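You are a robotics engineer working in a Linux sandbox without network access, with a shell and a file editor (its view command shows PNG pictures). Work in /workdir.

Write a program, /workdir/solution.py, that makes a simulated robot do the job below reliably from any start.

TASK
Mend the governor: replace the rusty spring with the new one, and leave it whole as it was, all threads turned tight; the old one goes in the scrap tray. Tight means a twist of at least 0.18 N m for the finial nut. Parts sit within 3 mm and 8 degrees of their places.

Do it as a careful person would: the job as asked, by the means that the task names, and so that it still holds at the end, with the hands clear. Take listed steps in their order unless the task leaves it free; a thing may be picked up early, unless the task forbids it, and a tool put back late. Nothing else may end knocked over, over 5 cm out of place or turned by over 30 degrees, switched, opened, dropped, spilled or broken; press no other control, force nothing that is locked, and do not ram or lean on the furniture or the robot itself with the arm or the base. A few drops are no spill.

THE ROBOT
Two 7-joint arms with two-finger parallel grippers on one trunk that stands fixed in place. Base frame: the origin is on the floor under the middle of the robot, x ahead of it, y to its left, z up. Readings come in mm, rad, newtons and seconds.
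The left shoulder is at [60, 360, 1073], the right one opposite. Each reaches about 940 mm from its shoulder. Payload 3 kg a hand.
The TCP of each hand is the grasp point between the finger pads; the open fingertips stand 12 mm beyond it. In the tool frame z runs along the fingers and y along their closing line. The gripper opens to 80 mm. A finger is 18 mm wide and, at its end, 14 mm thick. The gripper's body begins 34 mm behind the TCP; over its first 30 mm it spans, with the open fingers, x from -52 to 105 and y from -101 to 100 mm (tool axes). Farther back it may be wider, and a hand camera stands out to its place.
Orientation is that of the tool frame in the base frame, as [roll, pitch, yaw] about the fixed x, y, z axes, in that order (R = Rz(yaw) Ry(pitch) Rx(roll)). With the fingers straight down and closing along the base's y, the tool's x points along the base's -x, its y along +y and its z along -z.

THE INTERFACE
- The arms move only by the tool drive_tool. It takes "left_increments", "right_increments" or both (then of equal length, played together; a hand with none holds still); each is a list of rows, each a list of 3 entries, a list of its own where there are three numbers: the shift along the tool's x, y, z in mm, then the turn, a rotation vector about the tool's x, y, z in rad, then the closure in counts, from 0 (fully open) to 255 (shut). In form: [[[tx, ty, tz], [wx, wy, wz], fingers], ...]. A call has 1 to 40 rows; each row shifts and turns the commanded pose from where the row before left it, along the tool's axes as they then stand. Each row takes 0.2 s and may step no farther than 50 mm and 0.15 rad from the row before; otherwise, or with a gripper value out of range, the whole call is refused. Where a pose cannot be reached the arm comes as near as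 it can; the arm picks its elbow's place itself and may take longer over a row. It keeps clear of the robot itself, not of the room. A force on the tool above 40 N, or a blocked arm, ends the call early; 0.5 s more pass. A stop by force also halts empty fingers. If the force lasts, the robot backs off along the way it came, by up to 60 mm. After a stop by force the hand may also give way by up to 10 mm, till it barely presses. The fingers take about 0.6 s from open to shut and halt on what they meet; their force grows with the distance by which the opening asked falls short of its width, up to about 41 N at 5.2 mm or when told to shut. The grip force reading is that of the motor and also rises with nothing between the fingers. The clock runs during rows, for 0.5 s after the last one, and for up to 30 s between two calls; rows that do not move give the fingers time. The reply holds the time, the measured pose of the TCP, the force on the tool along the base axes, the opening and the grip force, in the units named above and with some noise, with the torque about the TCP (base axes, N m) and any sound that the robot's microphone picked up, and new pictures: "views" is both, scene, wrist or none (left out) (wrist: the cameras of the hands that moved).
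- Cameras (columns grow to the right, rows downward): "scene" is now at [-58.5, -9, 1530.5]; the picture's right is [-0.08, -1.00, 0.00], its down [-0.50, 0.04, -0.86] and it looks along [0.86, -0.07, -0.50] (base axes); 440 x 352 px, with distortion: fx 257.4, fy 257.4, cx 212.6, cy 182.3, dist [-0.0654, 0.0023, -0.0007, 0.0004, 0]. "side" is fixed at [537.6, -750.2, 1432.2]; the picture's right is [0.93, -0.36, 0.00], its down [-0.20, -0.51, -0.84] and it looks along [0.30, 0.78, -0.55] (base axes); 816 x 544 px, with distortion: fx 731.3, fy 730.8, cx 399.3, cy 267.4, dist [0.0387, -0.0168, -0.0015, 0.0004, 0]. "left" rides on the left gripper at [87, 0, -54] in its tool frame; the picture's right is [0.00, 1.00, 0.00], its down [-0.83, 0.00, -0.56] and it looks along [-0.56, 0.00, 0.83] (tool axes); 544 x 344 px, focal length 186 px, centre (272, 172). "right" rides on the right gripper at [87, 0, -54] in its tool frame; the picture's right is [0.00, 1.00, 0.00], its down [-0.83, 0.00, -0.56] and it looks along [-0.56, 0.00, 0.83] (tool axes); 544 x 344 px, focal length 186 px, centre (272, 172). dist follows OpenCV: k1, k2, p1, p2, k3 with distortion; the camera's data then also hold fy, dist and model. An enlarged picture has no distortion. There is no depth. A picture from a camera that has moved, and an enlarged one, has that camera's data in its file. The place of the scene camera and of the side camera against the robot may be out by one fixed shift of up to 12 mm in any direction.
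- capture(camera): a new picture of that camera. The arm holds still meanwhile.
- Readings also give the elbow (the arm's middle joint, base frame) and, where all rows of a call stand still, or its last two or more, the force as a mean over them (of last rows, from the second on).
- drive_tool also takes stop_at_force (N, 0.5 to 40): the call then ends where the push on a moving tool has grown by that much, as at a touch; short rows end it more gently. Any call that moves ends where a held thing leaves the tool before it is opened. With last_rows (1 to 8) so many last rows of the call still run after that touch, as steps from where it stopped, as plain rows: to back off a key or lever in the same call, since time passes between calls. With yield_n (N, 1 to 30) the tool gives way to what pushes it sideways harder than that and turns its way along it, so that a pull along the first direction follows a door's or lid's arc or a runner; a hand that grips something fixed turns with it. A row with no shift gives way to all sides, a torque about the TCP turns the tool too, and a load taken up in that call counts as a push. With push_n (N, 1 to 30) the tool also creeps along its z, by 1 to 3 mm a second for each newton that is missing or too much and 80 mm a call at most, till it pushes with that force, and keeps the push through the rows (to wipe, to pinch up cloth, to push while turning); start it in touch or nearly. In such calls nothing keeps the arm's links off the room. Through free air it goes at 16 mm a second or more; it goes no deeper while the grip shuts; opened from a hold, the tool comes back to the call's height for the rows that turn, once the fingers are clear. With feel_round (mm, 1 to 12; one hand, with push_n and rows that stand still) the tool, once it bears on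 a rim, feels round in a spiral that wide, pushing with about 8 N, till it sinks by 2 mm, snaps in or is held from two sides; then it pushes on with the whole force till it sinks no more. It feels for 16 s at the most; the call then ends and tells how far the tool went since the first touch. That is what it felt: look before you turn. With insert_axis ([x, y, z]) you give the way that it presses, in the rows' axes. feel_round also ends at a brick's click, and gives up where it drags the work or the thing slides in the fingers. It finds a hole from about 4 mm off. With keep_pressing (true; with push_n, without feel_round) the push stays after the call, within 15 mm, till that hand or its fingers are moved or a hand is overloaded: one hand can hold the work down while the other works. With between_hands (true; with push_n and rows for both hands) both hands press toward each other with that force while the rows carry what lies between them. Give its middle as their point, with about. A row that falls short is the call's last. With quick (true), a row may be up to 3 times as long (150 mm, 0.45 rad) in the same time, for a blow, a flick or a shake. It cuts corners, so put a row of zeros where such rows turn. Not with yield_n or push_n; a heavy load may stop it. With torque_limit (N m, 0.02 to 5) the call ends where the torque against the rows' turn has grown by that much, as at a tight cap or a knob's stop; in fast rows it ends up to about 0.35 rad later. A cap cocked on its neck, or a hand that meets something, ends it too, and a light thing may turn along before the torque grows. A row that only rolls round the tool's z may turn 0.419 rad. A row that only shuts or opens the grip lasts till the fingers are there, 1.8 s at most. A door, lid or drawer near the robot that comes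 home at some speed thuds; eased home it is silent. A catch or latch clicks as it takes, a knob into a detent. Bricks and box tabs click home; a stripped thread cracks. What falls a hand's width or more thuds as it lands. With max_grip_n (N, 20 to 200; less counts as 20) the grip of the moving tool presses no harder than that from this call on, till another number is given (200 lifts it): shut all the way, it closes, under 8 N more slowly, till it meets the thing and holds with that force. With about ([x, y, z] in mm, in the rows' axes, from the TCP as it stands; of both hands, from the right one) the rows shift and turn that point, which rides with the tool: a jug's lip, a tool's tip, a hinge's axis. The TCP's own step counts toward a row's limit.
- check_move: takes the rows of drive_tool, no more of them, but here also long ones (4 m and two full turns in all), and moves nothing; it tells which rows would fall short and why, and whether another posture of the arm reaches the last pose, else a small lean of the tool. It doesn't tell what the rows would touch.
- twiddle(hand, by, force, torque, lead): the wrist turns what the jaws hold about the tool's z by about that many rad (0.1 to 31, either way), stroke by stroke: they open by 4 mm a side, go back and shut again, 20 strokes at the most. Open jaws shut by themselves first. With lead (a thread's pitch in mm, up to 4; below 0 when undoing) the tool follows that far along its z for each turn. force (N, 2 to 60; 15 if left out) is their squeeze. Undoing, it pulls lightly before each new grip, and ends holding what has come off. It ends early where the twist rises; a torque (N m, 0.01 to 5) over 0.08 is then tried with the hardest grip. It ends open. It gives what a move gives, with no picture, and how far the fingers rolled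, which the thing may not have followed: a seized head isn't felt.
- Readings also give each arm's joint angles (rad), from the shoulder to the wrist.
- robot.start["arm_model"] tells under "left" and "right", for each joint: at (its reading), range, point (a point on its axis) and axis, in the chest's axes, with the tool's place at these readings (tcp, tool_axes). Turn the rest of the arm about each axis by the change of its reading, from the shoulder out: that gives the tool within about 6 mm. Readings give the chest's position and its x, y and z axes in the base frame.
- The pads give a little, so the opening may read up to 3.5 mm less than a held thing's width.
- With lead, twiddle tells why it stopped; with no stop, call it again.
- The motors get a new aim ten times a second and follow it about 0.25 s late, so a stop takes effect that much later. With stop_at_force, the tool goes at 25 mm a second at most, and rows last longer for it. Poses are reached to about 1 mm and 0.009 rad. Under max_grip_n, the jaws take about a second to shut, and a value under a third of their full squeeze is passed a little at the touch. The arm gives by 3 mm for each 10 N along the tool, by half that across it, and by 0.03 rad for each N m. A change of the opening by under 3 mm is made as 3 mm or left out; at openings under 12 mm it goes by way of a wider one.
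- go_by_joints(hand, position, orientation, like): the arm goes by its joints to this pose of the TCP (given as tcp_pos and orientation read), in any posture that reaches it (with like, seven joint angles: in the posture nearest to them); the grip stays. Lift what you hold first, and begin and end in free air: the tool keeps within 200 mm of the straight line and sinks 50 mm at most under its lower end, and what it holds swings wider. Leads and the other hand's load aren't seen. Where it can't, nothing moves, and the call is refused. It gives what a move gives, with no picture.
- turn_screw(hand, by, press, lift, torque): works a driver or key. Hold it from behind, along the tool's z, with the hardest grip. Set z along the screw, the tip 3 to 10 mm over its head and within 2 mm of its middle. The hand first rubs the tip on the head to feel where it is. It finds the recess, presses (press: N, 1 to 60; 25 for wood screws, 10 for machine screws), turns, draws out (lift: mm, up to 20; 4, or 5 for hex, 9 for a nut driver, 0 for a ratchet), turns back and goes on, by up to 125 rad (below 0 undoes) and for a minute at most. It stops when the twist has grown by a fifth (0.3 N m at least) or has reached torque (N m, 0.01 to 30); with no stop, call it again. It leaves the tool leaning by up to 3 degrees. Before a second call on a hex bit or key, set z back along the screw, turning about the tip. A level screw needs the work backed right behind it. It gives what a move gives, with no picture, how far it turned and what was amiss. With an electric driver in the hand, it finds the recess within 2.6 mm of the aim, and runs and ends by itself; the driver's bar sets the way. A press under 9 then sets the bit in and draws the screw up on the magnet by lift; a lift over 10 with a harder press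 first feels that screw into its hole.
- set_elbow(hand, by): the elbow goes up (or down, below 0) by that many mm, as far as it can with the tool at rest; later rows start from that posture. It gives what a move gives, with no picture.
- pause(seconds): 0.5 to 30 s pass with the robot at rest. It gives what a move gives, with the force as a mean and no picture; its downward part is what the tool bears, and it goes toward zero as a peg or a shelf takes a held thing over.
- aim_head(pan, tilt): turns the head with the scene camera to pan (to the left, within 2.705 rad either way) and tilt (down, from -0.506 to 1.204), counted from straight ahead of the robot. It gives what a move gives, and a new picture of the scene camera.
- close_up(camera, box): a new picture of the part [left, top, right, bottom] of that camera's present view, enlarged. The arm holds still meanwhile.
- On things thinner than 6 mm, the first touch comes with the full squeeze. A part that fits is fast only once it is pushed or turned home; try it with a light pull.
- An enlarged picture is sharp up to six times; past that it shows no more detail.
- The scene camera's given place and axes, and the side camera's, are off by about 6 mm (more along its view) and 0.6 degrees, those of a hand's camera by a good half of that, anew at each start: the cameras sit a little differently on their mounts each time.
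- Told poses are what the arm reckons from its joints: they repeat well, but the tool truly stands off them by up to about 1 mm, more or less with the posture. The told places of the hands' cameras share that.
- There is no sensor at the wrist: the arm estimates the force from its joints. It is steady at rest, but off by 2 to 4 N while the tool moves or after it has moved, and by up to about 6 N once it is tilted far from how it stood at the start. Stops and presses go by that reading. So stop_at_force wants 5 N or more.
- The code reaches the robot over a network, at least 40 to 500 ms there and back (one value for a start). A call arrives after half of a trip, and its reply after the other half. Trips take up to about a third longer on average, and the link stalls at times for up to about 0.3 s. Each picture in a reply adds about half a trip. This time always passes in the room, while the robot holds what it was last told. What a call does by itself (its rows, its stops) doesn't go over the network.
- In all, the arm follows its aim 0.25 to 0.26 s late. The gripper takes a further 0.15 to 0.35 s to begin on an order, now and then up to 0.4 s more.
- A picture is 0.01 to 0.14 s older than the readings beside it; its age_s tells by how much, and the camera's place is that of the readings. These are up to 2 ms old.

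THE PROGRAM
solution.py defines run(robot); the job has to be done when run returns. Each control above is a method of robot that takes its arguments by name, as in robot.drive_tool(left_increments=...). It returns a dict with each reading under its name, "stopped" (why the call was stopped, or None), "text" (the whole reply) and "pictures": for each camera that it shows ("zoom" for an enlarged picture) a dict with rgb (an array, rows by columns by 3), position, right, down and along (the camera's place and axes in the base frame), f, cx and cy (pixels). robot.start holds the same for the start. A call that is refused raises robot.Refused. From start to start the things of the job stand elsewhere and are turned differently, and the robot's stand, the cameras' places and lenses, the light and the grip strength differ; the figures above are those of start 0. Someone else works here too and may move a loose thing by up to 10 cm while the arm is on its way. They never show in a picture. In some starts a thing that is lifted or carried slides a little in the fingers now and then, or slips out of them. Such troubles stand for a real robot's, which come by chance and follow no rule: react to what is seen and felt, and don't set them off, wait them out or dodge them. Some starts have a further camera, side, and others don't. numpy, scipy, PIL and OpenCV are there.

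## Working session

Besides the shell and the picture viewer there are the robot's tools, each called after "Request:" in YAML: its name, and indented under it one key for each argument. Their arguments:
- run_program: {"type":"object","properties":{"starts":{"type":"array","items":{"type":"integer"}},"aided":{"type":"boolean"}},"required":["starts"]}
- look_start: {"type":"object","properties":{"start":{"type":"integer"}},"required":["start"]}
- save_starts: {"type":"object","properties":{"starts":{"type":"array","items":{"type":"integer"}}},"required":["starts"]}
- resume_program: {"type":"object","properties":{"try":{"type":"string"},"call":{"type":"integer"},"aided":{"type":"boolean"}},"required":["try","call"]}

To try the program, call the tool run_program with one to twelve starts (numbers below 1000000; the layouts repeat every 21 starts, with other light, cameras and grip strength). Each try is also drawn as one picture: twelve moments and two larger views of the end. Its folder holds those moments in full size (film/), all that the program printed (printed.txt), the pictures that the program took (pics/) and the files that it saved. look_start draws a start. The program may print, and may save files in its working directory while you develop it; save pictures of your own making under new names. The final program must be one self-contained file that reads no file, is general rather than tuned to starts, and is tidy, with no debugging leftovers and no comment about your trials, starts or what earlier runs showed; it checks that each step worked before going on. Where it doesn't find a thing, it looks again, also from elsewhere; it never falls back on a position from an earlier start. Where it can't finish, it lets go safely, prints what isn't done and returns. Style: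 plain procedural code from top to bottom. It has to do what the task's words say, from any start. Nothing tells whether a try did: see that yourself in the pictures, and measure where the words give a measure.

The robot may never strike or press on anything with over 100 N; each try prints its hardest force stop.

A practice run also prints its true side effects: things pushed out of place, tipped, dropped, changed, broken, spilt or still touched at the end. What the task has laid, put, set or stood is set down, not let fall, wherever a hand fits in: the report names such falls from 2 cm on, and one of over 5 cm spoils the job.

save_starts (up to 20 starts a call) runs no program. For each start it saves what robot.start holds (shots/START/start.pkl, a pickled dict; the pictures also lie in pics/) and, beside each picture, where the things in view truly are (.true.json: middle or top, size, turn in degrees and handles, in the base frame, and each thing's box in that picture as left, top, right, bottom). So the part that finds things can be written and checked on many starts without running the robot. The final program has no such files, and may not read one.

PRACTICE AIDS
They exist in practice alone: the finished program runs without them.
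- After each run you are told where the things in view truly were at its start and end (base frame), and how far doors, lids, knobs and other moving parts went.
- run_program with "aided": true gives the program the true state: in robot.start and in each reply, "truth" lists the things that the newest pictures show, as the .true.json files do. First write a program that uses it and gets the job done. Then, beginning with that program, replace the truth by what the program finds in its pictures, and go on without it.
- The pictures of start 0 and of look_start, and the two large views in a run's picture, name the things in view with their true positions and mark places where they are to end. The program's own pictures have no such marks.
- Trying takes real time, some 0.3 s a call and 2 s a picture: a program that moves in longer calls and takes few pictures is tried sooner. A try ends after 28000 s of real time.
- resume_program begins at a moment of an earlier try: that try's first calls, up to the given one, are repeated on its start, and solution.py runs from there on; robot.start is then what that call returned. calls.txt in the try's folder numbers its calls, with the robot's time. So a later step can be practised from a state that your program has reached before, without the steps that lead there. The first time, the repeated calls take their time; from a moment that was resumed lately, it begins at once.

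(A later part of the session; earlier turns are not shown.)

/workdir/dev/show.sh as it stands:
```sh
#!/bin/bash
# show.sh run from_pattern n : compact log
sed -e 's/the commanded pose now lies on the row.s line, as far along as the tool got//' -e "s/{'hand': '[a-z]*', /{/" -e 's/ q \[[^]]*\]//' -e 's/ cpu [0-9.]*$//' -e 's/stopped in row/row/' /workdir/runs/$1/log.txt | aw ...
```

Request:
run_program:
  starts: [43,44,45,46,47,48,49,50,51,52,54,55]
  aided: true

```text
start 43: the program ran to its end; ended at 734 s after 258 calls; force stops 0; side effects: none; picture: runs/054_start43/film.png
truly, at the start (base frame, mm): spring middle [498.0, 6.0, 754.0], turned -159.0 degrees; governor sleeve middle [495.0, -100.0, 850.0], turned -180.0 degrees; three-ball governor head middle [495.0, -105.0, 886.0], turned -180.0 degrees; finial nut middle [495.0, -100.0, 925.0], turned -180.0 degrees; rusty spring middle [495.0, -100.0, 826.0], turned -180.0 degrees; scrap tray top [645.0, -35.0, 744.0], turned -180.0 degrees; pressure gauge middle [764.0, 50.0, 749.0], turned -172.0 degrees; scrap tray middle [645.0, -35.0, 752.0], turned -180.0 degrees; leaflet middle [488.0, -432.0, 873.0], turned -178.0 degrees; steam whistle middle [764.0, -41.0, 749.0], turned 170.0 degrees; brown card box right front ear middle [852.0, 20.0, 741.0], turned to -0.0 degrees (shut 90.0, open 0.0)
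truly, at the end (base frame, mm): spring middle [495.0, -100.0, 826.0], turned -160.0 degrees; governor sleeve middle [495.0, -100.0, 850.0], turned 120.0 degrees; three-ball governor head middle [495.0, -105.0, 886.0], turned 180.0 degrees; finial nut middle [495.0, -100.0, 925.0], turned -130.0 degrees; rusty spring middle [638.0, -36.0, 758.0], turned 1.0 degrees; scrap tray top [645.0, -35.0, 744.0], turned 180.0 degrees
truly, parts that move: brown card box right front ear turns from 90 (shut) to 0 (open) degrees: -0 at the start, -0 to -0 on the way, -0 at the end; brown card box right side turns from 90 (shut) to 0 (open) degrees: 0 at the start, 0 to 0 on the way, 0 at the end; brown card box right back ear turns from 90 (shut) to 0 (open) degrees: 0 at the start, 0 to 0 on the way, 0 at the end; brown card box right lid wing turns from 90 (shut) to 0 (open) degrees: 0 at the start, 0 to 0 on the way, 0 at the end
The governor is mended.

start 44: the program ran to its end; ended at 948 s after 321 calls; force stops 0; side effects: none; picture: runs/054_start44/film.png
truly, at the start (base frame, mm): spring middle [413.0, -196.0, 754.0], turned 47.0 degrees; governor sleeve middle [495.0, -150.0, 850.0], turned -180.0 degrees; three-ball governor head middle [495.0, -155.0, 886.0], turned -180.0 degrees; finial nut middle [495.0, -150.0, 925.0], turned -180.0 degrees; rusty spring middle [495.0, -150.0, 826.0], turned -180.0 degrees; scrap tray top [645.0, -85.0, 744.0], turned -180.0 degrees; leaflet middle [502.0, -423.0, 873.0], turned -177.0 degrees; peg board middle [340.0, -115.0, 750.0], turned -180.0 degrees
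truly, at the end (base frame, mm): spring middle [495.0, -150.0, 826.0], turned 9.0 degrees; governor sleeve middle [495.0, -150.0, 850.0], turned -20.0 degrees; three-ball governor head middle [495.0, -155.0, 886.0], turned 179.0 degrees; finial nut middle [495.0, -150.0, 925.0], turned 11.0 degrees; rusty spring middle [637.0, -82.0, 758.0], turned -176.0 degrees; scrap tray top [645.0, -85.0, 744.0], turned 180.0 degrees
truly, parts that move: brown card box right side turns from 90 (shut) to 0 (open) degrees: 0 at the start, 0 to 0 on the way, 0 at the end; brown card box right back ear turns from 90 (shut) to 0 (open) degrees: 0 at the start, 0 to 0 on the way, 0 at the end; brown card box right front ear turns from 90 (shut) to 0 (open) degrees: -0 at the start, -0 to -0 on the way, -0 at the end; brown card box right lid wing turns from 90 (shut) to 0 (open) degrees: 0 at the start, 0 to 0 on the way, 0 at the end
The governor is mended.

start 45: the program ran to its end; ended at 1822 s after 868 calls; force stops 0; side effects: none; picture: runs/054_start45/film.png
truly, at the start (base frame, mm): spring middle [606.0, -161.0, 751.0], turned 32.0 degrees; governor sleeve middle [545.0, -100.0, 850.0], turned -180.0 degrees; three-ball governor head middle [545.0, -105.0, 886.0], turned -180.0 degrees; finial nut middle [545.0, -100.0, 925.0], turned -180.0 degrees; rusty spring middle [545.0, -100.0, 826.0], turned -180.0 degrees; scrap tray top [551.0, 23.0, 744.0], turned 48.0 degrees; leaflet middle [551.0, -426.0, 873.0], turned -177.0 degrees; scrap tray middle [551.0, 23.0, 752.0], turned 48.0 degrees
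truly, at the end (base frame, mm): spring middle [545.0, -100.0, 826.0], turned -176.0 degrees; governor sleeve middle [545.0, -100.0, 850.0], turned 171.0 degrees; three-ball governor head middle [545.0, -105.0, 886.0], turned 178.0 degrees; finial nut middle [545.0, -100.0, 925.0], turned 38.0 degrees; rusty spring middle [556.0, 26.0, 758.0], turned 133.0 degrees; scrap tray top [552.0, 24.0, 744.0], turned 48.0 degrees
truly, parts that move: brown card box right side turns from 90 (shut) to 0 (open) degrees: 0 at the start, 0 to 0 on the way, 0 at the end; brown card box right back ear turns from 90 (shut) to 0 (open) degrees: 0 at the start, 0 to 0 on the way, 0 at the end; brown card box right front ear turns from 90 (shut) to 0 (open) degrees: -0 at the start, -0 to -0 on the way, -0 at the end; brown card box right lid wing turns from 90 (shut) to 0 (open) degrees: 0 at the start, 0 to 0 on the way, 0 at the end; brown card box front wall turns from 90 (shut) to 0 (open) degrees: -0 at the start, -0 to -0 on the way, -0 at the end; brown card box inner wall turns from 90 (shut) to 0 (open) degrees: 0 at the start, 0 to 0 on the way, 0 at the end
The governor is mended.

start 46: the program ran to its end; ended at 850 s after 240 calls; force stops 0; side effects: none; picture: runs/054_start46/film.png
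truly, at the start (base frame, mm): spring middle [656.0, -108.0, 754.0], turned 171.0 degrees; governor sleeve middle [750.0, -5.0, 850.0], turned -90.0 degrees; three-ball governor head middle [755.0, -5.0, 886.0], turned -90.0 degrees; finial nut middle [750.0, -5.0, 925.0], turned -90.0 degrees; rusty spring middle [750.0, -5.0, 826.0], turned -90.0 degrees; scrap tray top [685.0, 145.0, 744.0], turned -90.0 degrees
truly, at the end (base frame, mm): spring middle [750.0, -5.0, 826.0], turned -133.0 degrees; governor sleeve middle [750.0, -5.0, 850.0], turned 89.0 degrees; three-ball governor head middle [755.0, -6.0, 886.0], turned -93.0 degrees; finial nut middle [750.0, -5.0, 925.0], turned -143.0 degrees; rusty spring middle [680.0, 151.0, 758.0], turned 173.0 degrees; scrap tray top [685.0, 145.0, 744.0], turned -90.0 degrees
truly, parts that move: brown card box right side turns from 90 (shut) to 0 (open) degrees: 0 at the start, 0 to 0 on the way, 0 at the end; brown card box right front ear turns from 90 (shut) to 0 (open) degrees: -0 at the start, -0 to -0 on the way, -0 at the end; brown card box right back ear turns from 90 (shut) to 0 (open) degrees: 0 at the start, 0 to 0 on the way, 0 at the end; brown card box right lid wing turns from 90 (shut) to 0 (open) degrees: 0 at the start, 0 to 0 on the way, 0 at the end; brown card box front wall turns from 90 (shut) to 0 (open) degrees: -0 at the start, -0 to -0 on the way, -0 at the end; brown card box wall top turns from 90 (shut) to 0 (open) degrees: -0 at the start, -0 to -0 on the way, -0 at the end; brown card box inner wall turns from 90 (shut) to 0 (open) degrees: 0 at the start, 0 to 0 on the way, 0 at the end
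The governor is mended.

start 47: the program ran to its end; ended at 764 s after 287 calls; force stops 0; side effects: none; picture: runs/054_start47/film.png
truly, at the start (base frame, mm): spring middle [463.0, -26.0, 754.0], turned -175.0 degrees; governor sleeve middle [545.0, -200.0, 850.0], turned -180.0 degrees; three-ball governor head middle [545.0, -205.0, 886.0], turned -180.0 degrees; finial nut middle [545.0, -200.0, 925.0], turned -180.0 degrees; rusty spring middle [545.0, -200.0, 826.0], turned -180.0 degrees; scrap tray top [695.0, -135.0, 744.0], turned -180.0 degrees; leaflet middle [556.0, -454.0, 873.0], turned -178.0 degrees; peg board middle [390.0, -165.0, 750.0], turned -180.0 degrees
truly, at the end (base frame, mm): spring middle [545.0, -200.0, 826.0], turned 156.0 degrees; governor sleeve middle [545.0, -200.0, 850.0], turned 170.0 degrees; three-ball governor head middle [545.0, -206.0, 886.0], turned 179.0 degrees; finial nut middle [545.0, -200.0, 925.0], turned 111.0 degrees; rusty spring middle [688.0, -134.0, 758.0], turned -42.0 degrees; scrap tray top [695.0, -135.0, 744.0], turned -180.0 degrees
truly, parts that move: brown card box right side turns from 90 (shut) to 0 (open) degrees: 0 at the start, 0 to 0 on the way, 0 at the end; brown card box right back ear turns from 90 (shut) to 0 (open) degrees: 0 at the start, 0 to 0 on the way, 0 at the end; brown card box right front ear turns from 90 (shut) to 0 (open) degrees: -0 at the start, -0 to -0 on the way, -0 at the end; brown card box inner wall turns from 90 (shut) to 0 (open) degrees: 0 at the start, 0 to 0 on the way, 0 at the end; brown card box right lid wing turns from 90 (shut) to 0 (open) degrees: 0 at the start, 0 to 0 on the way, 0 at the end
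The governor is mended.

start 48: the program ran to its end; ended at 799 s after 258 calls; force stops 0; side effects: none; picture: runs/054_start48/film.png
truly, at the start (base frame, mm): spring middle [473.0, 2.0, 754.0], turned -69.0 degrees; governor sleeve middle [545.0, -50.0, 850.0], turned -180.0 degrees; three-ball governor head middle [545.0, -55.0, 886.0], turned -180.0 degrees; finial nut middle [545.0, -50.0, 925.0], turned -180.0 degrees; rusty spring middle [545.0, -50.0, 826.0], turned -180.0 degrees; scrap tray top [695.0, 15.0, 744.0], turned -180.0 degrees; leaflet middle [546.0, -268.0, 873.0], turned -179.0 degrees
truly, at the end (base frame, mm): spring middle [545.0, -50.0, 826.0], turned -81.0 degrees; governor sleeve middle [545.0, -50.0, 850.0], turned -41.0 degrees; three-ball governor head middle [544.0, -55.0, 886.0], turned 179.0 degrees; finial nut middle [545.0, -50.0, 925.0], turned -169.0 degrees; rusty spring middle [688.0, 14.0, 758.0], turned -51.0 degrees; scrap tray top [695.0, 15.0, 744.0], turned -180.0 degrees
truly, parts that move: brown card box right side turns from 90 (shut) to 0 (open) degrees: 0 at the start, 0 to 0 on the way, 0 at the end; brown card box right back ear turns from 90 (shut) to 0 (open) degrees: 0 at the start, 0 to 0 on the way, 0 at the end; brown card box right front ear turns from 90 (shut) to 0 (open) degrees: -0 at the start, -0 to -0 on the way, -0 at the end; brown card box right lid wing turns from 90 (shut) to 0 (open) degrees: 0 at the start, 0 to 0 on the way, 0 at the end; brown card box inner wall turns from 90 (shut) to 0 (open) degrees: 0 at the start, 0 to 0 on the way, 0 at the end
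The governor is mended.

start 49: the program ran to its end; ended at 756 s after 250 calls; force stops 0; side effects: none; picture: runs/054_start49/film.png
truly, at the start (base frame, mm): spring middle [633.0, -200.0, 754.0], turned 123.0 degrees; governor sleeve middle [545.0, -100.0, 850.0], turned -180.0 degrees; three-ball governor head middle [545.0, -105.0, 886.0], turned -180.0 degrees; finial nut middle [545.0, -100.0, 925.0], turned -180.0 degrees; rusty spring middle [545.0, -100.0, 826.0], turned -180.0 degrees; scrap tray top [695.0, -35.0, 744.0], turned -180.0 degrees; leaflet middle [550.0, -414.0, 873.0], turned -176.0 degrees; peg board middle [390.0, -65.0, 750.0], turned -180.0 degrees
truly, at the end (base frame, mm): spring middle [545.0, -100.0, 826.0], turned 131.0 degrees; governor sleeve middle [545.0, -100.0, 850.0], turned 179.0 degrees; three-ball governor head middle [545.0, -105.0, 886.0], turned 180.0 degrees; finial nut middle [545.0, -100.0, 925.0], turned 92.0 degrees; rusty spring middle [686.0, -35.0, 758.0], turned 94.0 degrees; scrap tray top [695.0, -35.0, 744.0], turned 180.0 degrees
truly, parts that move: brown card box right side turns from 90 (shut) to 0 (open) degrees: 0 at the start, 0 to 0 on the way, 0 at the end; brown card box right back ear turns from 90 (shut) to 0 (open) degrees: 0 at the start, 0 to 0 on the way, 0 at the end; brown card box right front ear turns from 90 (shut) to 0 (open) degrees: -0 at the start, -0 to -0 on the way, -0 at the end; brown card box right lid wing turns from 90 (shut) to 0 (open) degrees: 0 at the start, 0 to 0 on the way, 0 at the end
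The head is not in the fingers.
The governor is mended.

start 50: the program ran to its end; ended at 743 s after 247 calls; force stops 0; side effects: none; picture: runs/054_start50/film.png
truly, at the start (base frame, mm): spring middle [695.0, -99.0, 754.0], turned -64.0 degrees; governor sleeve middle [750.0, -5.0, 850.0], turned -90.0 degrees; three-ball governor head middle [755.0, -5.0, 886.0], turned -90.0 degrees; finial nut middle [750.0, -5.0, 925.0], turned -90.0 degrees; rusty spring middle [750.0, -5.0, 826.0], turned -90.0 degrees; scrap tray top [685.0, 145.0, 744.0], turned -90.0 degrees; peg board middle [715.0, -160.0, 750.0], turned -90.0 degrees
truly, at the end (base frame, mm): spring middle [750.0, -5.0, 826.0], turned -96.0 degrees; governor sleeve middle [750.0, -5.0, 850.0], turned 45.0 degrees; three-ball governor head middle [755.0, -5.0, 886.0], turned -90.0 degrees; finial nut middle [750.0, -5.0, 925.0], turned 59.0 degrees; rusty spring middle [688.0, 136.0, 758.0], turned -95.0 degrees; scrap tray top [685.0, 145.0, 744.0], turned -90.0 degrees
truly, parts that move: brown card box right side turns from 90 (shut) to 0 (open) degrees: 0 at the start, 0 to 0 on the way, 0 at the end; brown card box right back ear turns from 90 (shut) to 0 (open) degrees: 0 at the start, 0 to 0 on the way, 0 at the end; brown card box right front ear turns from 90 (shut) to 0 (open) degrees: -0 at the start, -0 to -0 on the way, -0 at the end; brown card box right lid wing turns from 90 (shut) to 0 (open) degrees: 0 at the start, 0 to 0 on the way, 0 at the end; brown card box inner wall turns from 90 (shut) to 0 (open) degrees: 0 at the start, 0 to 0 on the way, 0 at the end
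The governor is mended.

start 51: the program ran to its end; ended at 754 s after 241 calls; force stops 0; side effects: none; picture: runs/054_start51/film.png
truly, at the start (base frame, mm): spring middle [777.0, 4.0, 754.0], turned -65.0 degrees; governor sleeve middle [750.0, -105.0, 850.0], turned -90.0 degrees; three-ball governor head middle [755.0, -105.0, 886.0], turned -90.0 degrees; finial nut middle [750.0, -105.0, 925.0], turned -90.0 degrees; rusty spring middle [750.0, -105.0, 826.0], turned -90.0 degrees; scrap tray top [614.0, -129.0, 744.0], turned -6.0 degrees; scrap tray middle [614.0, -129.0, 752.0], turned -6.0 degrees; pressure gauge middle [600.0, 164.0, 749.0], turned -82.0 degrees
truly, at the end (base frame, mm): spring middle [750.0, -105.0, 826.0], turned -74.0 degrees; governor sleeve middle [750.0, -105.0, 850.0], turned -97.0 degrees; three-ball governor head middle [756.0, -105.0, 886.0], turned -90.0 degrees; finial nut middle [750.0, -105.0, 925.0], turned 32.0 degrees; rusty spring middle [624.0, -131.0, 758.0], turned 106.0 degrees; scrap tray top [614.0, -129.0, 744.0], turned -6.0 degrees
truly, parts that move: brown card box right side turns from 90 (shut) to 0 (open) degrees: 0 at the start, 0 to 0 on the way, 0 at the end; brown card box right back ear turns from 90 (shut) to 0 (open) degrees: 0 at the start, 0 to 0 on the way, 0 at the end; brown card box right front ear turns from 90 (shut) to 0 (open) degrees: -0 at the start, -0 to -0 on the way, -0 at the end; brown card box wall top turns from 90 (shut) to 0 (open) degrees: -0 at the start, -0 to -0 on the way, -0 at the end; brown card box right lid wing turns from 90 (shut) to 0 (open) degrees: 0 at the start, 0 to 0 on the way, 0 at the end; brown card box front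 wall turns from 90 (shut) to 0 (open) degrees: -0 at the start, -0 to -0 on the way, -0 at the end
The governor is mended.

start 52: the program ran to its end; ended at 869 s after 267 calls; force stops 0; side effects: none; picture: runs/054_start52/film.png
truly, at the start (base frame, mm): spring middle [459.0, -171.0, 754.0], turned -156.0 degrees; governor sleeve middle [545.0, -100.0, 850.0], turned -180.0 degrees; three-ball governor head middle [545.0, -105.0, 886.0], turned -180.0 degrees; finial nut middle [545.0, -100.0, 925.0], turned -180.0 degrees; rusty spring middle [545.0, -100.0, 826.0], turned -180.0 degrees; scrap tray top [577.0, 3.0, 744.0], turned -95.0 degrees; leaflet middle [546.0, -339.0, 873.0], turned -178.0 degrees; scrap tray middle [577.0, 3.0, 752.0], turned -95.0 degrees
truly, at the end (base frame, mm): spring middle [545.0, -100.0, 826.0], turned -123.0 degrees; governor sleeve middle [545.0, -100.0, 850.0], turned 118.0 degrees; three-ball governor head middle [545.0, -105.0, 886.0], turned 176.0 degrees; finial nut middle [545.0, -100.0, 925.0], turned -142.0 degrees; rusty spring middle [571.0, 11.0, 758.0], turned -76.0 degrees; scrap tray top [577.0, 3.0, 744.0], turned -95.0 degrees
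truly, parts that move: brown card box right side turns from 90 (shut) to 0 (open) degrees: 0 at the start, 0 to 0 on the way, 0 at the end; brown card box right back ear turns from 90 (shut) to 0 (open) degrees: 0 at the start, 0 to 0 on the way, 0 at the end; brown card box right front ear turns from 90 (shut) to 0 (open) degrees: -0 at the start, -0 to -0 on the way, -0 at the end; brown card box right lid wing turns from 90 (shut) to 0 (open) degrees: 0 at the start, 0 to 0 on the way, 0 at the end; brown card box front wall turns from 90 (shut) to 0 (open) degrees: -0 at the start, -0 to -0 on the way, -0 at the end; brown card box wall top turns from 90 (shut) to 0 (open) degrees: -0 at the start, -0 to -0 on the way, -0 at the end
The governor is mended.

start 54: the program ran to its end; ended at 712 s after 235 calls; force stops 0; side effects: none; picture: runs/054_start54/film.png
truly, at the start (base frame, mm): spring middle [681.0, -125.0, 762.0], turned -176.0 degrees; governor sleeve middle [750.0, -5.0, 850.0], turned -90.0 degrees; three-ball governor head middle [755.0, -5.0, 886.0], turned -90.0 degrees; finial nut middle [750.0, -5.0, 925.0], turned -90.0 degrees; rusty spring middle [750.0, -5.0, 826.0], turned -90.0 degrees; scrap tray top [685.0, 145.0, 744.0], turned -90.0 degrees; pressure gauge middle [600.0, 264.0, 749.0], turned -82.0 degrees; scrap tray middle [685.0, 145.0, 752.0], turned -90.0 degrees; steam whistle middle [691.0, 263.0, 749.0], turned -100.0 degrees
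truly, at the end (base frame, mm): spring middle [750.0, -6.0, 826.0], turned -115.0 degrees; governor sleeve middle [750.0, -6.0, 850.0], turned 61.0 degrees; three-ball governor head middle [755.0, -5.0, 886.0], turned -90.0 degrees; finial nut middle [750.0, -5.0, 925.0], turned -67.0 degrees; rusty spring middle [684.0, 138.0, 758.0], turned -67.0 degrees; scrap tray top [685.0, 145.0, 744.0], turned -90.0 degrees
truly, parts that move: brown card box right side turns from 90 (shut) to 0 (open) degrees: 0 at the start, 0 to 0 on the way, 0 at the end; brown card box right front ear turns from 90 (shut) to 0 (open) degrees: -0 at the start, -0 to -0 on the way, -0 at the end; brown card box right back ear turns from 90 (shut) to 0 (open) degrees: 0 at the start, 0 to 0 on the way, 0 at the end; brown card box right lid wing turns from 90 (shut) to 0 (open) degrees: 0 at the start, 0 to 0 on the way, 0 at the end; brown card box front wall turns from 90 (shut) to 0 (open) degrees: -0 at the start, -0 to -0 on the way, -0 at the end; brown card box wall top turns from 90 (shut) to 0 (open) degrees: -0 at the start, -0 to -0 on the way, -0 at the end
The governor is mended.

start 55: the program ran to its end; ended at 795 s after 297 calls; force stops 0; side effects: none; picture: runs/054_start55/film.png
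truly, at the start (base frame, mm): spring middle [383.0, -10.0, 754.0], turned -165.0 degrees; governor sleeve middle [445.0, -100.0, 850.0], turned -180.0 degrees; three-ball governor head middle [445.0, -105.0, 886.0], turned -180.0 degrees; finial nut middle [445.0, -100.0, 925.0], turned -180.0 degrees; rusty spring middle [445.0, -100.0, 826.0], turned -180.0 degrees; scrap tray top [595.0, -35.0, 744.0], turned -180.0 degrees; leaflet middle [445.0, -393.0, 873.0], turned -174.0 degrees
truly, at the end (base frame, mm): spring middle [445.0, -100.0, 826.0], turned 159.0 degrees; governor sleeve middle [445.0, -100.0, 850.0], turned -174.0 degrees; three-ball governor head middle [445.0, -105.0, 886.0], turned 179.0 degrees; finial nut middle [445.0, -100.0, 925.0], turned -43.0 degrees; rusty spring middle [588.0, -34.0, 758.0], turned -61.0 degrees; scrap tray top [595.0, -35.0, 744.0], turned -180.0 degrees; leaflet middle [445.0, -393.0, 873.0], turned -174.0 degrees
truly, parts that move: brown card box right side turns from 90 (shut) to 0 (open) degrees: 0 at the start, 0 to 0 on the way, 0 at the end; brown card box right back ear turns from 90 (shut) to 0 (open) degrees: 0 at the start, 0 to 0 on the way, 0 at the end; brown card box right front ear turns from 90 (shut) to 0 (open) degrees: -0 at the start, -0 to -0 on the way, -0 at the end; brown card box right lid wing turns from 90 (shut) to 0 (open) degrees: 0 at the start, 0 to 0 on the way, 0 at the end; brown card box wall top turns from 90 (shut) to 0 (open) degrees: -0 at the start, -0 to -0 on the way, -0 at the end
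The head is not in the fingers.
The governor is mended.
```

```bash
cd /workdir && dev/show.sh 054_start45 0 900 170 | grep -v "set_elbow\|stop_at_force': 6\|= lower\|  lower$\|  carry$" | awk 'NR<=150'
```

```text
   2.5 #  2  survey
  26.4 # 32    = survey left stand [544.5 -99.7 739.6] yaw -180.0 mount [ 1.4 -1.3 -5. ]
  26.4 # 32  find tray
  37.2 # 38      fit1 tray found 0.99 mid [550.5  23.3 750.6] tilt 0.0 moved [-0.   0.  -2.6] | err [-0.5  0.3 -1.4] true tilt 0 yaw 48.0
  37.2 # 38      fit2 tray found 1.00 mid [550.5  23.3 751.1] tilt 0.0 moved [-0. -0.  0.] | err [-0.5  0.3 -0.9] true tilt 0 yaw 48.0
  37.2 # 38      fit3 tray found 0.99 mid [550.6  23.4 750.5] tilt 0.6 moved [ 0.   0.1 -0.1] | err [-0.4  0.4 -1.5] true tilt 0 yaw 48.0
  37.2 # 38  find new spring
  58.2 # 48      fit4 new spring found 0.85 mid [ 606.  -160.5  750. ] tilt 90.0 moved [ 1.4 -0.8 -5.1] | err [-0.   0.5 -1. ] true tilt 90 yaw 32.0
  58.2 # 48      fit5 new spring found 0.84 mid [ 606.  -160.6  750.4] tilt 90.0 moved [ 0.1 -0.1  0. ] | err [ 0.   0.4 -0.6] true tilt 90 yaw 32.0
  58.2 # 48      fit6 new spring found 0.84 mid [ 606.  -160.6  749.9] tilt 88.3 moved [ 0.  -0.1 -0.1] | err [-0.   0.4 -1.1] true tilt 90 yaw 32.0
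  58.2 # 48  bring nut bench
  58.2 # 48    pick nut
 136.8 # 56        > twiddle {'by': -12.5, 'force': 22, 'lead': -1.25} tcp [ 544.6 -100.1  927.8] w 41.6 F [ 0.5  1.5 -0.1] | fingers rolled: -12.497 strokes: 6 
 205.8 # 58        > twiddle {'by': -12.5, 'force': 22, 'lead': -1.25} tcp [544.5 -99.8 930.5] w 41.4 F [0.5 0.3 1. ] | fingers rolled: -12.497 strokes: 6 
 272.5 # 60        > twiddle {'by': -12.5, 'force': 22, 'lead': -1.25} tcp [544.7 -99.6 933.1] w 41.4 F [-1.4  0.1  0.1] | fingers rolled: -12.497 strokes: 6 
 313.4 # 62        > twiddle {'by': -12.5, 'force': 22, 'lead': -1.25} tcp [ 544.7 -100.3  933.8] w 41.2 F [-0.2 -0.4  0.5] | fingers rolled: -3.281 strokes: 5 stopped: i
 316.8 # 65        > drive_tool {'stop_at_force': 15} tcp [ 544.8 -100.   932.4] w 25.6 F [-0.8 -0.1  0.9] | row 2 (left hand): touch;  
 318.1 # 66      = pick held nut tcp [ 544.6 -100.   950.6] tilt 0 head 81 w 25.6
 318.1 # 66    set_down
 324.5 # 70          fit7 nut found 1.00 mid [452.8 -32.8 780.4] tilt 1.2 moved [-1.1  0.2 -2.5] | err [-1.2  0.2 -0.6] true tilt 0 yaw 52.0
 325.4 # 71        = carry goal [454.5 -33.7 739.6] tcp [456.2 -33.6 786.4] tilt 1 head 170 w 25.6
 331.2 # 75        fit8 nut found 1.00 mid [454.9 -33.6 752.7] tilt 0.1 moved [ 0.3  1.2 -0. ] | err [-1.1  0.4 -0.3] true tilt 0 yaw 52.0
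 331.2 # 75  bring head bench
 331.2 # 75    pick head
 345.0 # 83      = pick held head tcp [544.5 -99.8 988.6] tilt 0 head -150 w 23.1
 345.0 # 83    set_down
 349.8 # 87          fit9 head found 0.95 mid [ 466.  -213.9  795.3] tilt 0.2 moved [-0.1 -0.  -0.1] | err [ 0.   5.1 -0.7] true tilt 0 yaw 170.0
 350.8 # 88        = carry goal [ 466.5 -213.7  739.6] tcp [ 466.9 -214.1  823.2] tilt 0 head -160 w 23.1
 356.5 # 92        fit10 head found 0.94 mid [ 466.6 -213.5  765.4] tilt 0.2 moved [-0.2  0.1  0. ] | err [ 0.6  5.5 -0.6] true tilt 0 yaw 169.0
 356.5 # 92  bring sleeve bench
 356.5 # 92    pick sleeve
 374.1 #101      = pick held sleeve tcp [544.4 -99.9 955.7] tilt 48 head -100 w 25.2
 374.1 #101    set_down
 379.8 #105          fit11 sleeve found 1.00 mid [646.1 -58.5 777.6] tilt 0.5 moved [-0.3 -0.5 -0.5] | err [ 0.1  0.5 -1.4] true tilt 1 yaw 160.0
 380.8 #106        = carry goal [646.5 -57.7 739.6] tcp [646.8 -57.4 791.4] tilt 49 head -120 w 25.2
 386.7 #110        fit12 sleeve found 1.00 mid [646.1 -57.6 749.7] tilt 0.3 moved [-1.2  0.3  0. ] | err [-0.9  0.4 -0.3] true tilt 0 yaw 160.0
 386.7 #110  bring rusty spring tray
 386.7 #110    pick rusty spring
 401.8 #118      = pick held rusty spring tcp [ 543.5 -100.2  960.5] tilt 50 head -110 w 21.0
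 401.8 #118    put_in_tray rusty spring
 411.4 #124        fit13 tray found 0.99 mid [550.8  23.4 751.1] tilt 0.0 moved [0.3 0.1 0. ] | err [-0.2  0.4 -0.9] true tilt 0 yaw 48.0
 411.4 #124      set_down
 419.6 #128            fit14 rusty spring found 1.00 mid [550.   22.4 789.6] tilt 9.4 moved [-0.8 -0.5  0.5] | err [-1.  -0.6 -0.4] true tilt 10 yaw 134.0
 420.6 #129          = carry goal [553.6  25.  746.3] tcp [548.2  21.9 799.6] tilt 32 head -150 w 21.0
 426.6 #132    find rusty spring
 449.5 #151        fit15 rusty spring found 1.00 mid [555.   26.1 757.4] tilt 0.0 moved [-1.5 -0.2  2.3] | err [ 0.   0.1 -0.6] true tilt 0 yaw 133.0
 449.5 #151        fit16 rusty spring found 0.50 mid [554.6  26.3 753.1] tilt 0.0 moved [-0.4  0.2  0. ] | err [-0.4  0.3 -4.9] true tilt 0 yaw 133.0
 449.5 #151        fit17 rusty spring found 0.99 mid [555.   26.2 757.4] tilt 1.4 moved [-0.1  0.1 -0. ] | err [-0.   0.2 -0.6] true tilt 0 yaw 133.0
 449.5 #151  bring new spring spindle
 449.5 #151    pick new spring
 474.9 #166        fit18 new spring found 0.96 mid [ 605.9 -161.4  750.5] tilt 90.0 moved [-0.2 -0.8  0. ] | err [-0.1 -0.4 -0.5] true tilt 90 yaw 32.0
 481.2 #170      = pick held new spring tcp [ 608.8 -166.2  788.5] tilt 10 head -58 w 21.0
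 481.2 #170    set_down
 493.4 #176          fit19 new spring found 0.03 mid [ 454.3 -142.1  779.5] tilt 90.0 moved [ 0.1  0.2 -0.3] | err [ 0.3 -0.1 -0.5] true tilt 90 yaw 140.0
 493.4 #176          fit20 new spring found 0.08 mid [ 452.2 -144.5  783.5] tilt 137.2 moved [ 0.5  0.6 -2.9] | err [-1.8 -2.5  3.5] true tilt 90 yaw 140.0
 494.4 #177        = carry goal [ 445.9 -152.1  750.4] tcp [ 457.9 -137.6  788.7] tilt 10 head 50 w 21.0
 509.2 #183    find new spring
 537.4 #204        fit21 new spring found 0.72 mid [ 454.6 -141.   749.7] tilt 90.0 moved [ 0.1  0.8 -5.5] | err [-0.4  0.  -1.3] true tilt 90 yaw 141.0
 537.4 #204        fit22 new spring found 0.69 mid [ 454.5 -140.9  750.4] tilt 90.0 moved [-0.1  0.1  0. ] | err [-0.5  0.1 -0.6] true tilt 90 yaw 141.0
 537.4 #204        fit23 new spring found 0.69 mid [ 454.6 -141.   749.6] tilt 90.4 moved [-0. -0. -0.] | err [-0.4  0.  -1.4] true tilt 90 yaw 141.0
 537.4 #204    pick new spring
 543.0 #209        fit24 new spring found 0.98 mid [ 454.2 -141.8  750.4] tilt 90.0 moved [-0.4 -0.9 -0.1] | err [-0.8 -0.8 -0.6] true tilt 90 yaw 141.0
 549.3 #213      = pick held new spring tcp [ 449.3 -146.3  787.3] tilt 10 head -129 w 21.0
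 549.3 #213    put_on_spindle new spring
 555.4 #217          fit25 new spring found 0.54 mid [ 546.  -100.3  948.2] tilt 0.9 moved [ 0.5  0.4 -0.6] | err [ 1.  -0.3  1.2] true tilt 180 yaw 75.0
 555.4 #217          fit26 new spring found 0.65 mid [ 546.3 -100.1  954.1] tilt 43.7 moved [-4.4 -3.7  8.3] | err [ 1.3 -0.1  7.1] true tilt 180 yaw 75.0
 555.4 #217        = carry None tcp [550.8 -96.3 955.2] tilt 80 head -140 w 21.0
 555.4 #217    set_down
 571.9 #223          fit27 new spring found 0.65 mid [ 394.8 -225.4  782.5] tilt 0.6 moved [ 0.5  0.  -0.4] | err [ 3.8 -0.4  4.5] true tilt 137 yaw -136.0
 572.9 #224        = carry goal [ 394.5 -225.7  739.6] tcp [ 389.5 -225.2  788.3] tilt 37 head 0 w 21.0
 577.6 #227    set_down
 594.2 #232          fit28 new spring found 0.68 mid [682.8  35.4 784.1] tilt 1.1 moved [-0.7 -0.9 -0.6] | err [-3.2 -3.6  5.1] true tilt 140 yaw 91.0
 595.2 #233        = carry goal [682.5  38.3 739.6] tcp [686.1  42.  788.9] tilt 38 head -130 w 21.0
 600.0 #236    set_down
 614.1 #241          fit29 new spring found 0.70 mid [ 574.7 -188.9  783. ] tilt 2.4 moved [ 0.9  1.  -1. ] | err [2.7 4.1 5. ] true tilt 145 yaw -92.0
 615.1 #242        = carry goal [ 574.5 -189.7  739.6] tcp [ 570.8 -194.   790.4] tilt 41 head 50 w 21.0
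 619.9 #245    put_on_spindle new spring
 625.5 #249          fit30 new spring found 0.74 mid [ 542.7 -100.3  949.5] tilt 0.5 moved [-1.2  0.   0.3] | err [ 3.7 -0.3  4.5] true tilt 148 yaw -143.0
 626.5 #250        = carry goal [544.5 -99.7 811.6] tcp [539.6 -99.1 955.7] tilt 41 head 0 w 21.0
 639.6 #253        > drive_tool {'push_n': 8, 'feel_round': 4} tcp [522.2 -99.3 873.2] w 21.0 F [0.2 0.8 0.2] | the left tool went since the first touch: [-17.6, 0.1, -78
 646.1 #257        fit31 new spring found 0.10 mid [535.4 -97.3 825. ] tilt 0.1 moved [7.6 2.3 0. ] | err [ 35.4 -68.3  74. ] true tilt 90 yaw 40.0
 646.1 #257    find new spring
 672.2 #277        fit32 new spring found 0.99 mid [499.1 -29.4 749.4] tilt 90.0 moved [-0.4  1.3 -5.8] | err [-0.9  0.6 -1.6] true tilt 90 yaw 40.0
 672.2 #277        fit33 new spring found 0.93 mid [499.  -29.4 750.4] tilt 90.0 moved [-0.2  0.1  0. ] | err [-1.   0.6 -0.6] true tilt 90 yaw 40.0
 672.2 #277        fit34 new spring found 0.99 mid [499.1 -29.4 749.4] tilt 89.8 moved [0.  0.  0.1] | err [-0.9  0.6 -1.6] true tilt 90 yaw 40.0
 672.2 #277    pick new spring
 692.2 #283        fit35 new spring found 0.54 mid [498.7 -29.7 749.4] tilt 90.0 moved [-0.4 -0.2  0. ] | err [-1.3  0.3 -1.6] true tilt 90 yaw 40.0
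 699.2 #287      = pick held new spring tcp [498.5 -29.3 785.1] tilt 8 head 59 w 28.1
 699.2 #287    set_down
 710.8 #292        = carry goal [ 663.2 -166.4  750.5] tcp [ 659.4 -152.5  786.3] tilt 8 head 41 w 27.9
 716.8 #295    find new spring
 743.1 #316        fit36 new spring found 0.86 mid [ 653.6 -157.9  749.7] tilt 90.0 moved [ 1.1  1.8 -5.5] | err [-0.4  0.1 -1.3] true tilt 90 yaw 41.0
 743.1 #316        fit37 new spring found 0.81 mid [ 653.6 -157.7  750.4] tilt 90.0 moved [-0.   0.2  0. ] | err [-0.4  0.3 -0.6] true tilt 90 yaw 41.0
 743.1 #316        fit38 new spring found 0.85 mid [ 653.7 -158.   749.6] tilt 87.9 moved [ 0.1 -0.1 -0.1] | err [-0.3 -0.  -1.4] true tilt 90 yaw 41.0
 743.1 #316    pick new spring
 766.4 #326      = pick held None tcp [ 654.2 -158.6  840.7] tilt 0 head -0 w 37.2
 774.5 #329    find new spring
 803.2 #350        fit39 new spring found 0.98 mid [ 653.6 -157.8  749.5] tilt 90.0 moved [ 4.  -1.1 -5.6] | err [-0.4  0.2 -1.5] true tilt 90 yaw 41.0
 803.2 #350        fit40 new spring found 0.94 mid [ 653.5 -157.6  750.4] tilt 90.0 moved [-0.   0.2  0. ] | err [-0.5  0.4 -0.6] true tilt 90 yaw 41.0
 803.2 #350        fit41 new spring found 0.97 mid [ 653.6 -157.9  749.5] tilt 88.3 moved [ 0.  -0.1 -0.1] | err [-0.4  0.1 -1.5] true tilt 90 yaw 41.0
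 803.2 #350    pick new spring
 825.7 #359      = pick held None tcp [ 653.1 -156.9  840.1] tilt 0 head -0 w 37.2
 833.9 #362    find new spring
 858.3 #381        fit42 new spring found 0.98 mid [ 653.5 -157.9  749.7] tilt 90.0 moved [ 1.  -1.2 -5.5] | err [-0.5  0.1 -1.3] true tilt 90 yaw 41.0
 858.3 #381        fit43 new spring found 0.95 mid [ 653.5 -157.7  750.4] tilt 90.0 moved [-0.1  0.3  0. ] | err [-0.5  0.3 -0.6] true tilt 90 yaw 41.0
 858.3 #381        fit44 new spring found 0.97 mid [ 653.5 -158.   749.5] tilt 87.8 moved [ 0.  -0.1 -0.1] | err [-0.5  0.  -1.5] true tilt 90 yaw 41.0
 858.3 #381    pick new spring
 880.8 #391      = pick held None tcp [ 653.4 -157.1  839.9] tilt 0 head 0 w 37.2
 889.0 #394    find new spring
 913.4 #413        fit45 new spring found 0.97 mid [ 653.6 -157.8  749.7] tilt 90.0 moved [ 1.  -1.1 -5.5] | err [-0.4  0.2 -1.3] true tilt 90 yaw 41.0
 913.4 #413        fit46 new spring found 0.94 mid [ 653.5 -157.6  750.4] tilt 90.0 moved [-0.   0.2  0. ] | err [-0.5  0.4 -0.6] true tilt 90 yaw 41.0
 913.4 #413        fit47 new spring found 0.97 mid [ 653.6 -157.9  749.5] tilt 87.7 moved [ 0.  -0.1 -0.1] | err [-0.4  0.1 -1.5] true tilt 90 yaw 41.0
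 913.4 #413    pick new spring
 935.1 #422      = pick held None tcp [ 653.1 -158.2  840.3] tilt 0 head 0 w 37.2
 943.3 #425    find new spring
 967.8 #444        fit48 new spring found 0.98 mid [ 653.5 -157.8  749.4] tilt 90.0 moved [ 1.  -1.1 -5.7] | err [-0.5  0.2 -1.6] true tilt 90 yaw 41.0
 967.8 #444        fit49 new spring found 0.95 mid [ 653.5 -157.5  750.4] tilt 90.0 moved [-0.   0.3  0. ] | err [-0.5  0.5 -0.6] true tilt 90 yaw 41.0
 967.8 #444        fit50 new spring found 0.98 mid [ 653.6 -157.9  749.3] tilt 87.9 moved [ 0.  -0.1 -0.1] | err [-0.4  0.1 -1.7] true tilt 90 yaw 41.0
 967.8 #444    pick new spring
 990.9 #454      = pick held None tcp [ 653.4 -157.7  840. ] tilt 0 head 0 w 37.2
 998.8 #457    find new spring
1023.0 #476        fit51 new spring found 0.98 mid [ 653.6 -157.6  749.5] tilt 90.0 moved [ 1.1 -0.9 -5.6] | err [-0.4  0.4 -1.5] true tilt 90 yaw 41.0
1023.0 #476        fit52 new spring found 0.94 mid [ 653.5 -157.3  750.4] tilt 90.0 moved [-0.1  0.3  0. ] | err [-0.5  0.7 -0.6] true tilt 90 yaw 41.0
1023.0 #476        fit53 new spring found 0.98 mid [ 653.6 -157.7  749.4] tilt 88.2 moved [ 0.  -0.1 -0.1] | err [-0.4  0.3 -1.6] true tilt 90 yaw 41.0
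1023.0 #476    pick new spring
1047.0 #488      = pick held None tcp [ 653.8 -157.6  840. ] tilt 0 head 0 w 37.2
1055.1 #491    find new spring
1079.2 #510        fit54 new spring found 0.99 mid [ 653.6 -157.8  749.3] tilt 90.0 moved [ 1.  -1.1 -5.8] | err [-0.4  0.2 -1.7] true tilt 90 yaw 41.0
1079.2 #510        fit55 new spring found 0.90 mid [ 653.6 -157.4  750.4] tilt 90.0 moved [-0.   0.4  0. ] | err [-0.4  0.6 -0.6] true tilt 90 yaw 41.0
1079.2 #510        fit56 new spring found 0.99 mid [ 653.6 -157.9  749.3] tilt 88.0 moved [ 0.  -0.1 -0.1] | err [-0.4  0.1 -1.7] true tilt 90 yaw 41.0
1079.2 #510    pick new spring
1103.0 #522      = pick held None tcp [ 653.9 -158.7  839.8] tilt 0 head 0 w 37.2
1111.8 #526    find new spring
1136.8 #546        fit57 new spring found 0.98 mid [ 653.5 -157.8  749.2] tilt 90.0 moved [ 0.9 -1.  -6. ] | err [-0.5  0.2 -1.8] true tilt 90 yaw 41.0
1136.8 #546        fit58 new spring found 0.82 mid [ 653.3 -157.2  750.4] tilt 90.0 moved [-0.1  0.6  0. ] | err [-0.7  0.8 -0.6] true tilt 90 yaw 41.0
1136.8 #546        fit59 new spring found 0.98 mid [ 653.5 -157.8  749. ] tilt 88.0 moved [ 0.  -0.1 -0.1] | err [-0.5  0.2 -2. ] true tilt 90 yaw 41.0
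1136.8 #546    pick new spring
1161.6 #559      = pick held None tcp [ 653.1 -157.8  839.2] tilt 0 head 0 w 37.2
1169.6 #562    find new spring
1194.0 #581        fit60 new spring found 0.98 mid [ 653.6 -157.7  749.5] tilt 90.0 moved [ 1.  -0.9 -5.6] | err [-0.4  0.3 -1.5] true tilt 90 yaw 41.0
1194.0 #581        fit61 new spring found 0.95 mid [ 653.6 -157.5  750.4] tilt 90.0 moved [-0.   0.2  0. ] | err [-0.4  0.5 -0.6] true tilt 90 yaw 41.0
1194.0 #581        fit62 new spring found 0.98 mid [ 653.6 -157.8  749.4] tilt 88.0 moved [ 0.  -0.1 -0.1] | err [-0.4  0.2 -1.6] true tilt 90 yaw 41.0
1194.0 #581    pick new spring
1215.6 #590      = pick held None tcp [ 652.8 -157.7  840.3] tilt 0 head -0 w 37.2
1224.4 #594    find new spring
1248.4 #613        fit63 new spring found 0.99 mid [ 653.5 -157.9  749.3] tilt 90.0 moved [ 1.  -1.2 -5.9] | err [-0.5  0.1 -1.7] true tilt 90 yaw 41.0
1248.4 #613        fit64 new spring found 0.88 mid [ 653.4 -157.4  750.4] tilt 90.0 moved [-0.1  0.5  0. ] | err [-0.6  0.6 -0.6] true tilt 90 yaw 41.0
1248.4 #613        fit65 new spring found 0.99 mid [ 653.5 -158.   749.2] tilt 87.9 moved [ 0.  -0.1 -0.1] | err [-0.5  0.  -1.8] true tilt 90 yaw 41.0
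1248.4 #613    pick new spring
1273.2 #626      = pick held None tcp [ 654.3 -157.6  839.5] tilt 0 head -0 w 37.2
```

```bash
cd /workdir && grep -h "torque_limit" runs/054*/log.txt | sed 's/.*|//' ; grep -c . runs/054*/log.txt
```

```text
 stopped in row 2 (left hand): the torque grew by the amount asked Mz -0.21
 stopped in row 3 (left hand): the torque grew by the amount asked Mz -0.18
 stopped in row 3 (left hand): the torque grew by the amount asked Mz -0.19
 stopped in row 2 (left hand): the torque grew by the amount asked Mz -0.30
 stopped in row 2 (left hand): the torque grew by the amount asked Mz 0.11
 stopped in row 2 (left hand): the torque grew by the amount asked Mz -0.08
 stopped in row 3 (left hand): the torque grew by the amount asked Mz -0.05
 stopped in row 3 (right hand): the torque grew by the amount asked Mz -0.21
 stopped in row 4 (right hand): the torque grew by the amount asked Mz -0.23
 stopped in row 3 (left hand): the torque grew by the amount asked Mz -0.09
 stopped in row 3 (left hand): the torque grew by the amount asked Mz -0.05
 stopped in row 8 (left hand): the torque grew by the amount asked Mz -0.13
runs/054_start43/log.txt:126
runs/054_start44/log.txt:163
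runs/054_start45/log.txt:334
runs/054_start46/log.txt:130
runs/054_start47/log.txt:141
runs/054_start48/log.txt:155
runs/054_start49/log.txt:128
runs/054_start50/log.txt:141
runs/054_start51/log.txt:134
runs/054_start52/log.txt:136
runs/054_start54/log.txt:126
runs/054_start55/log.txt:162
```

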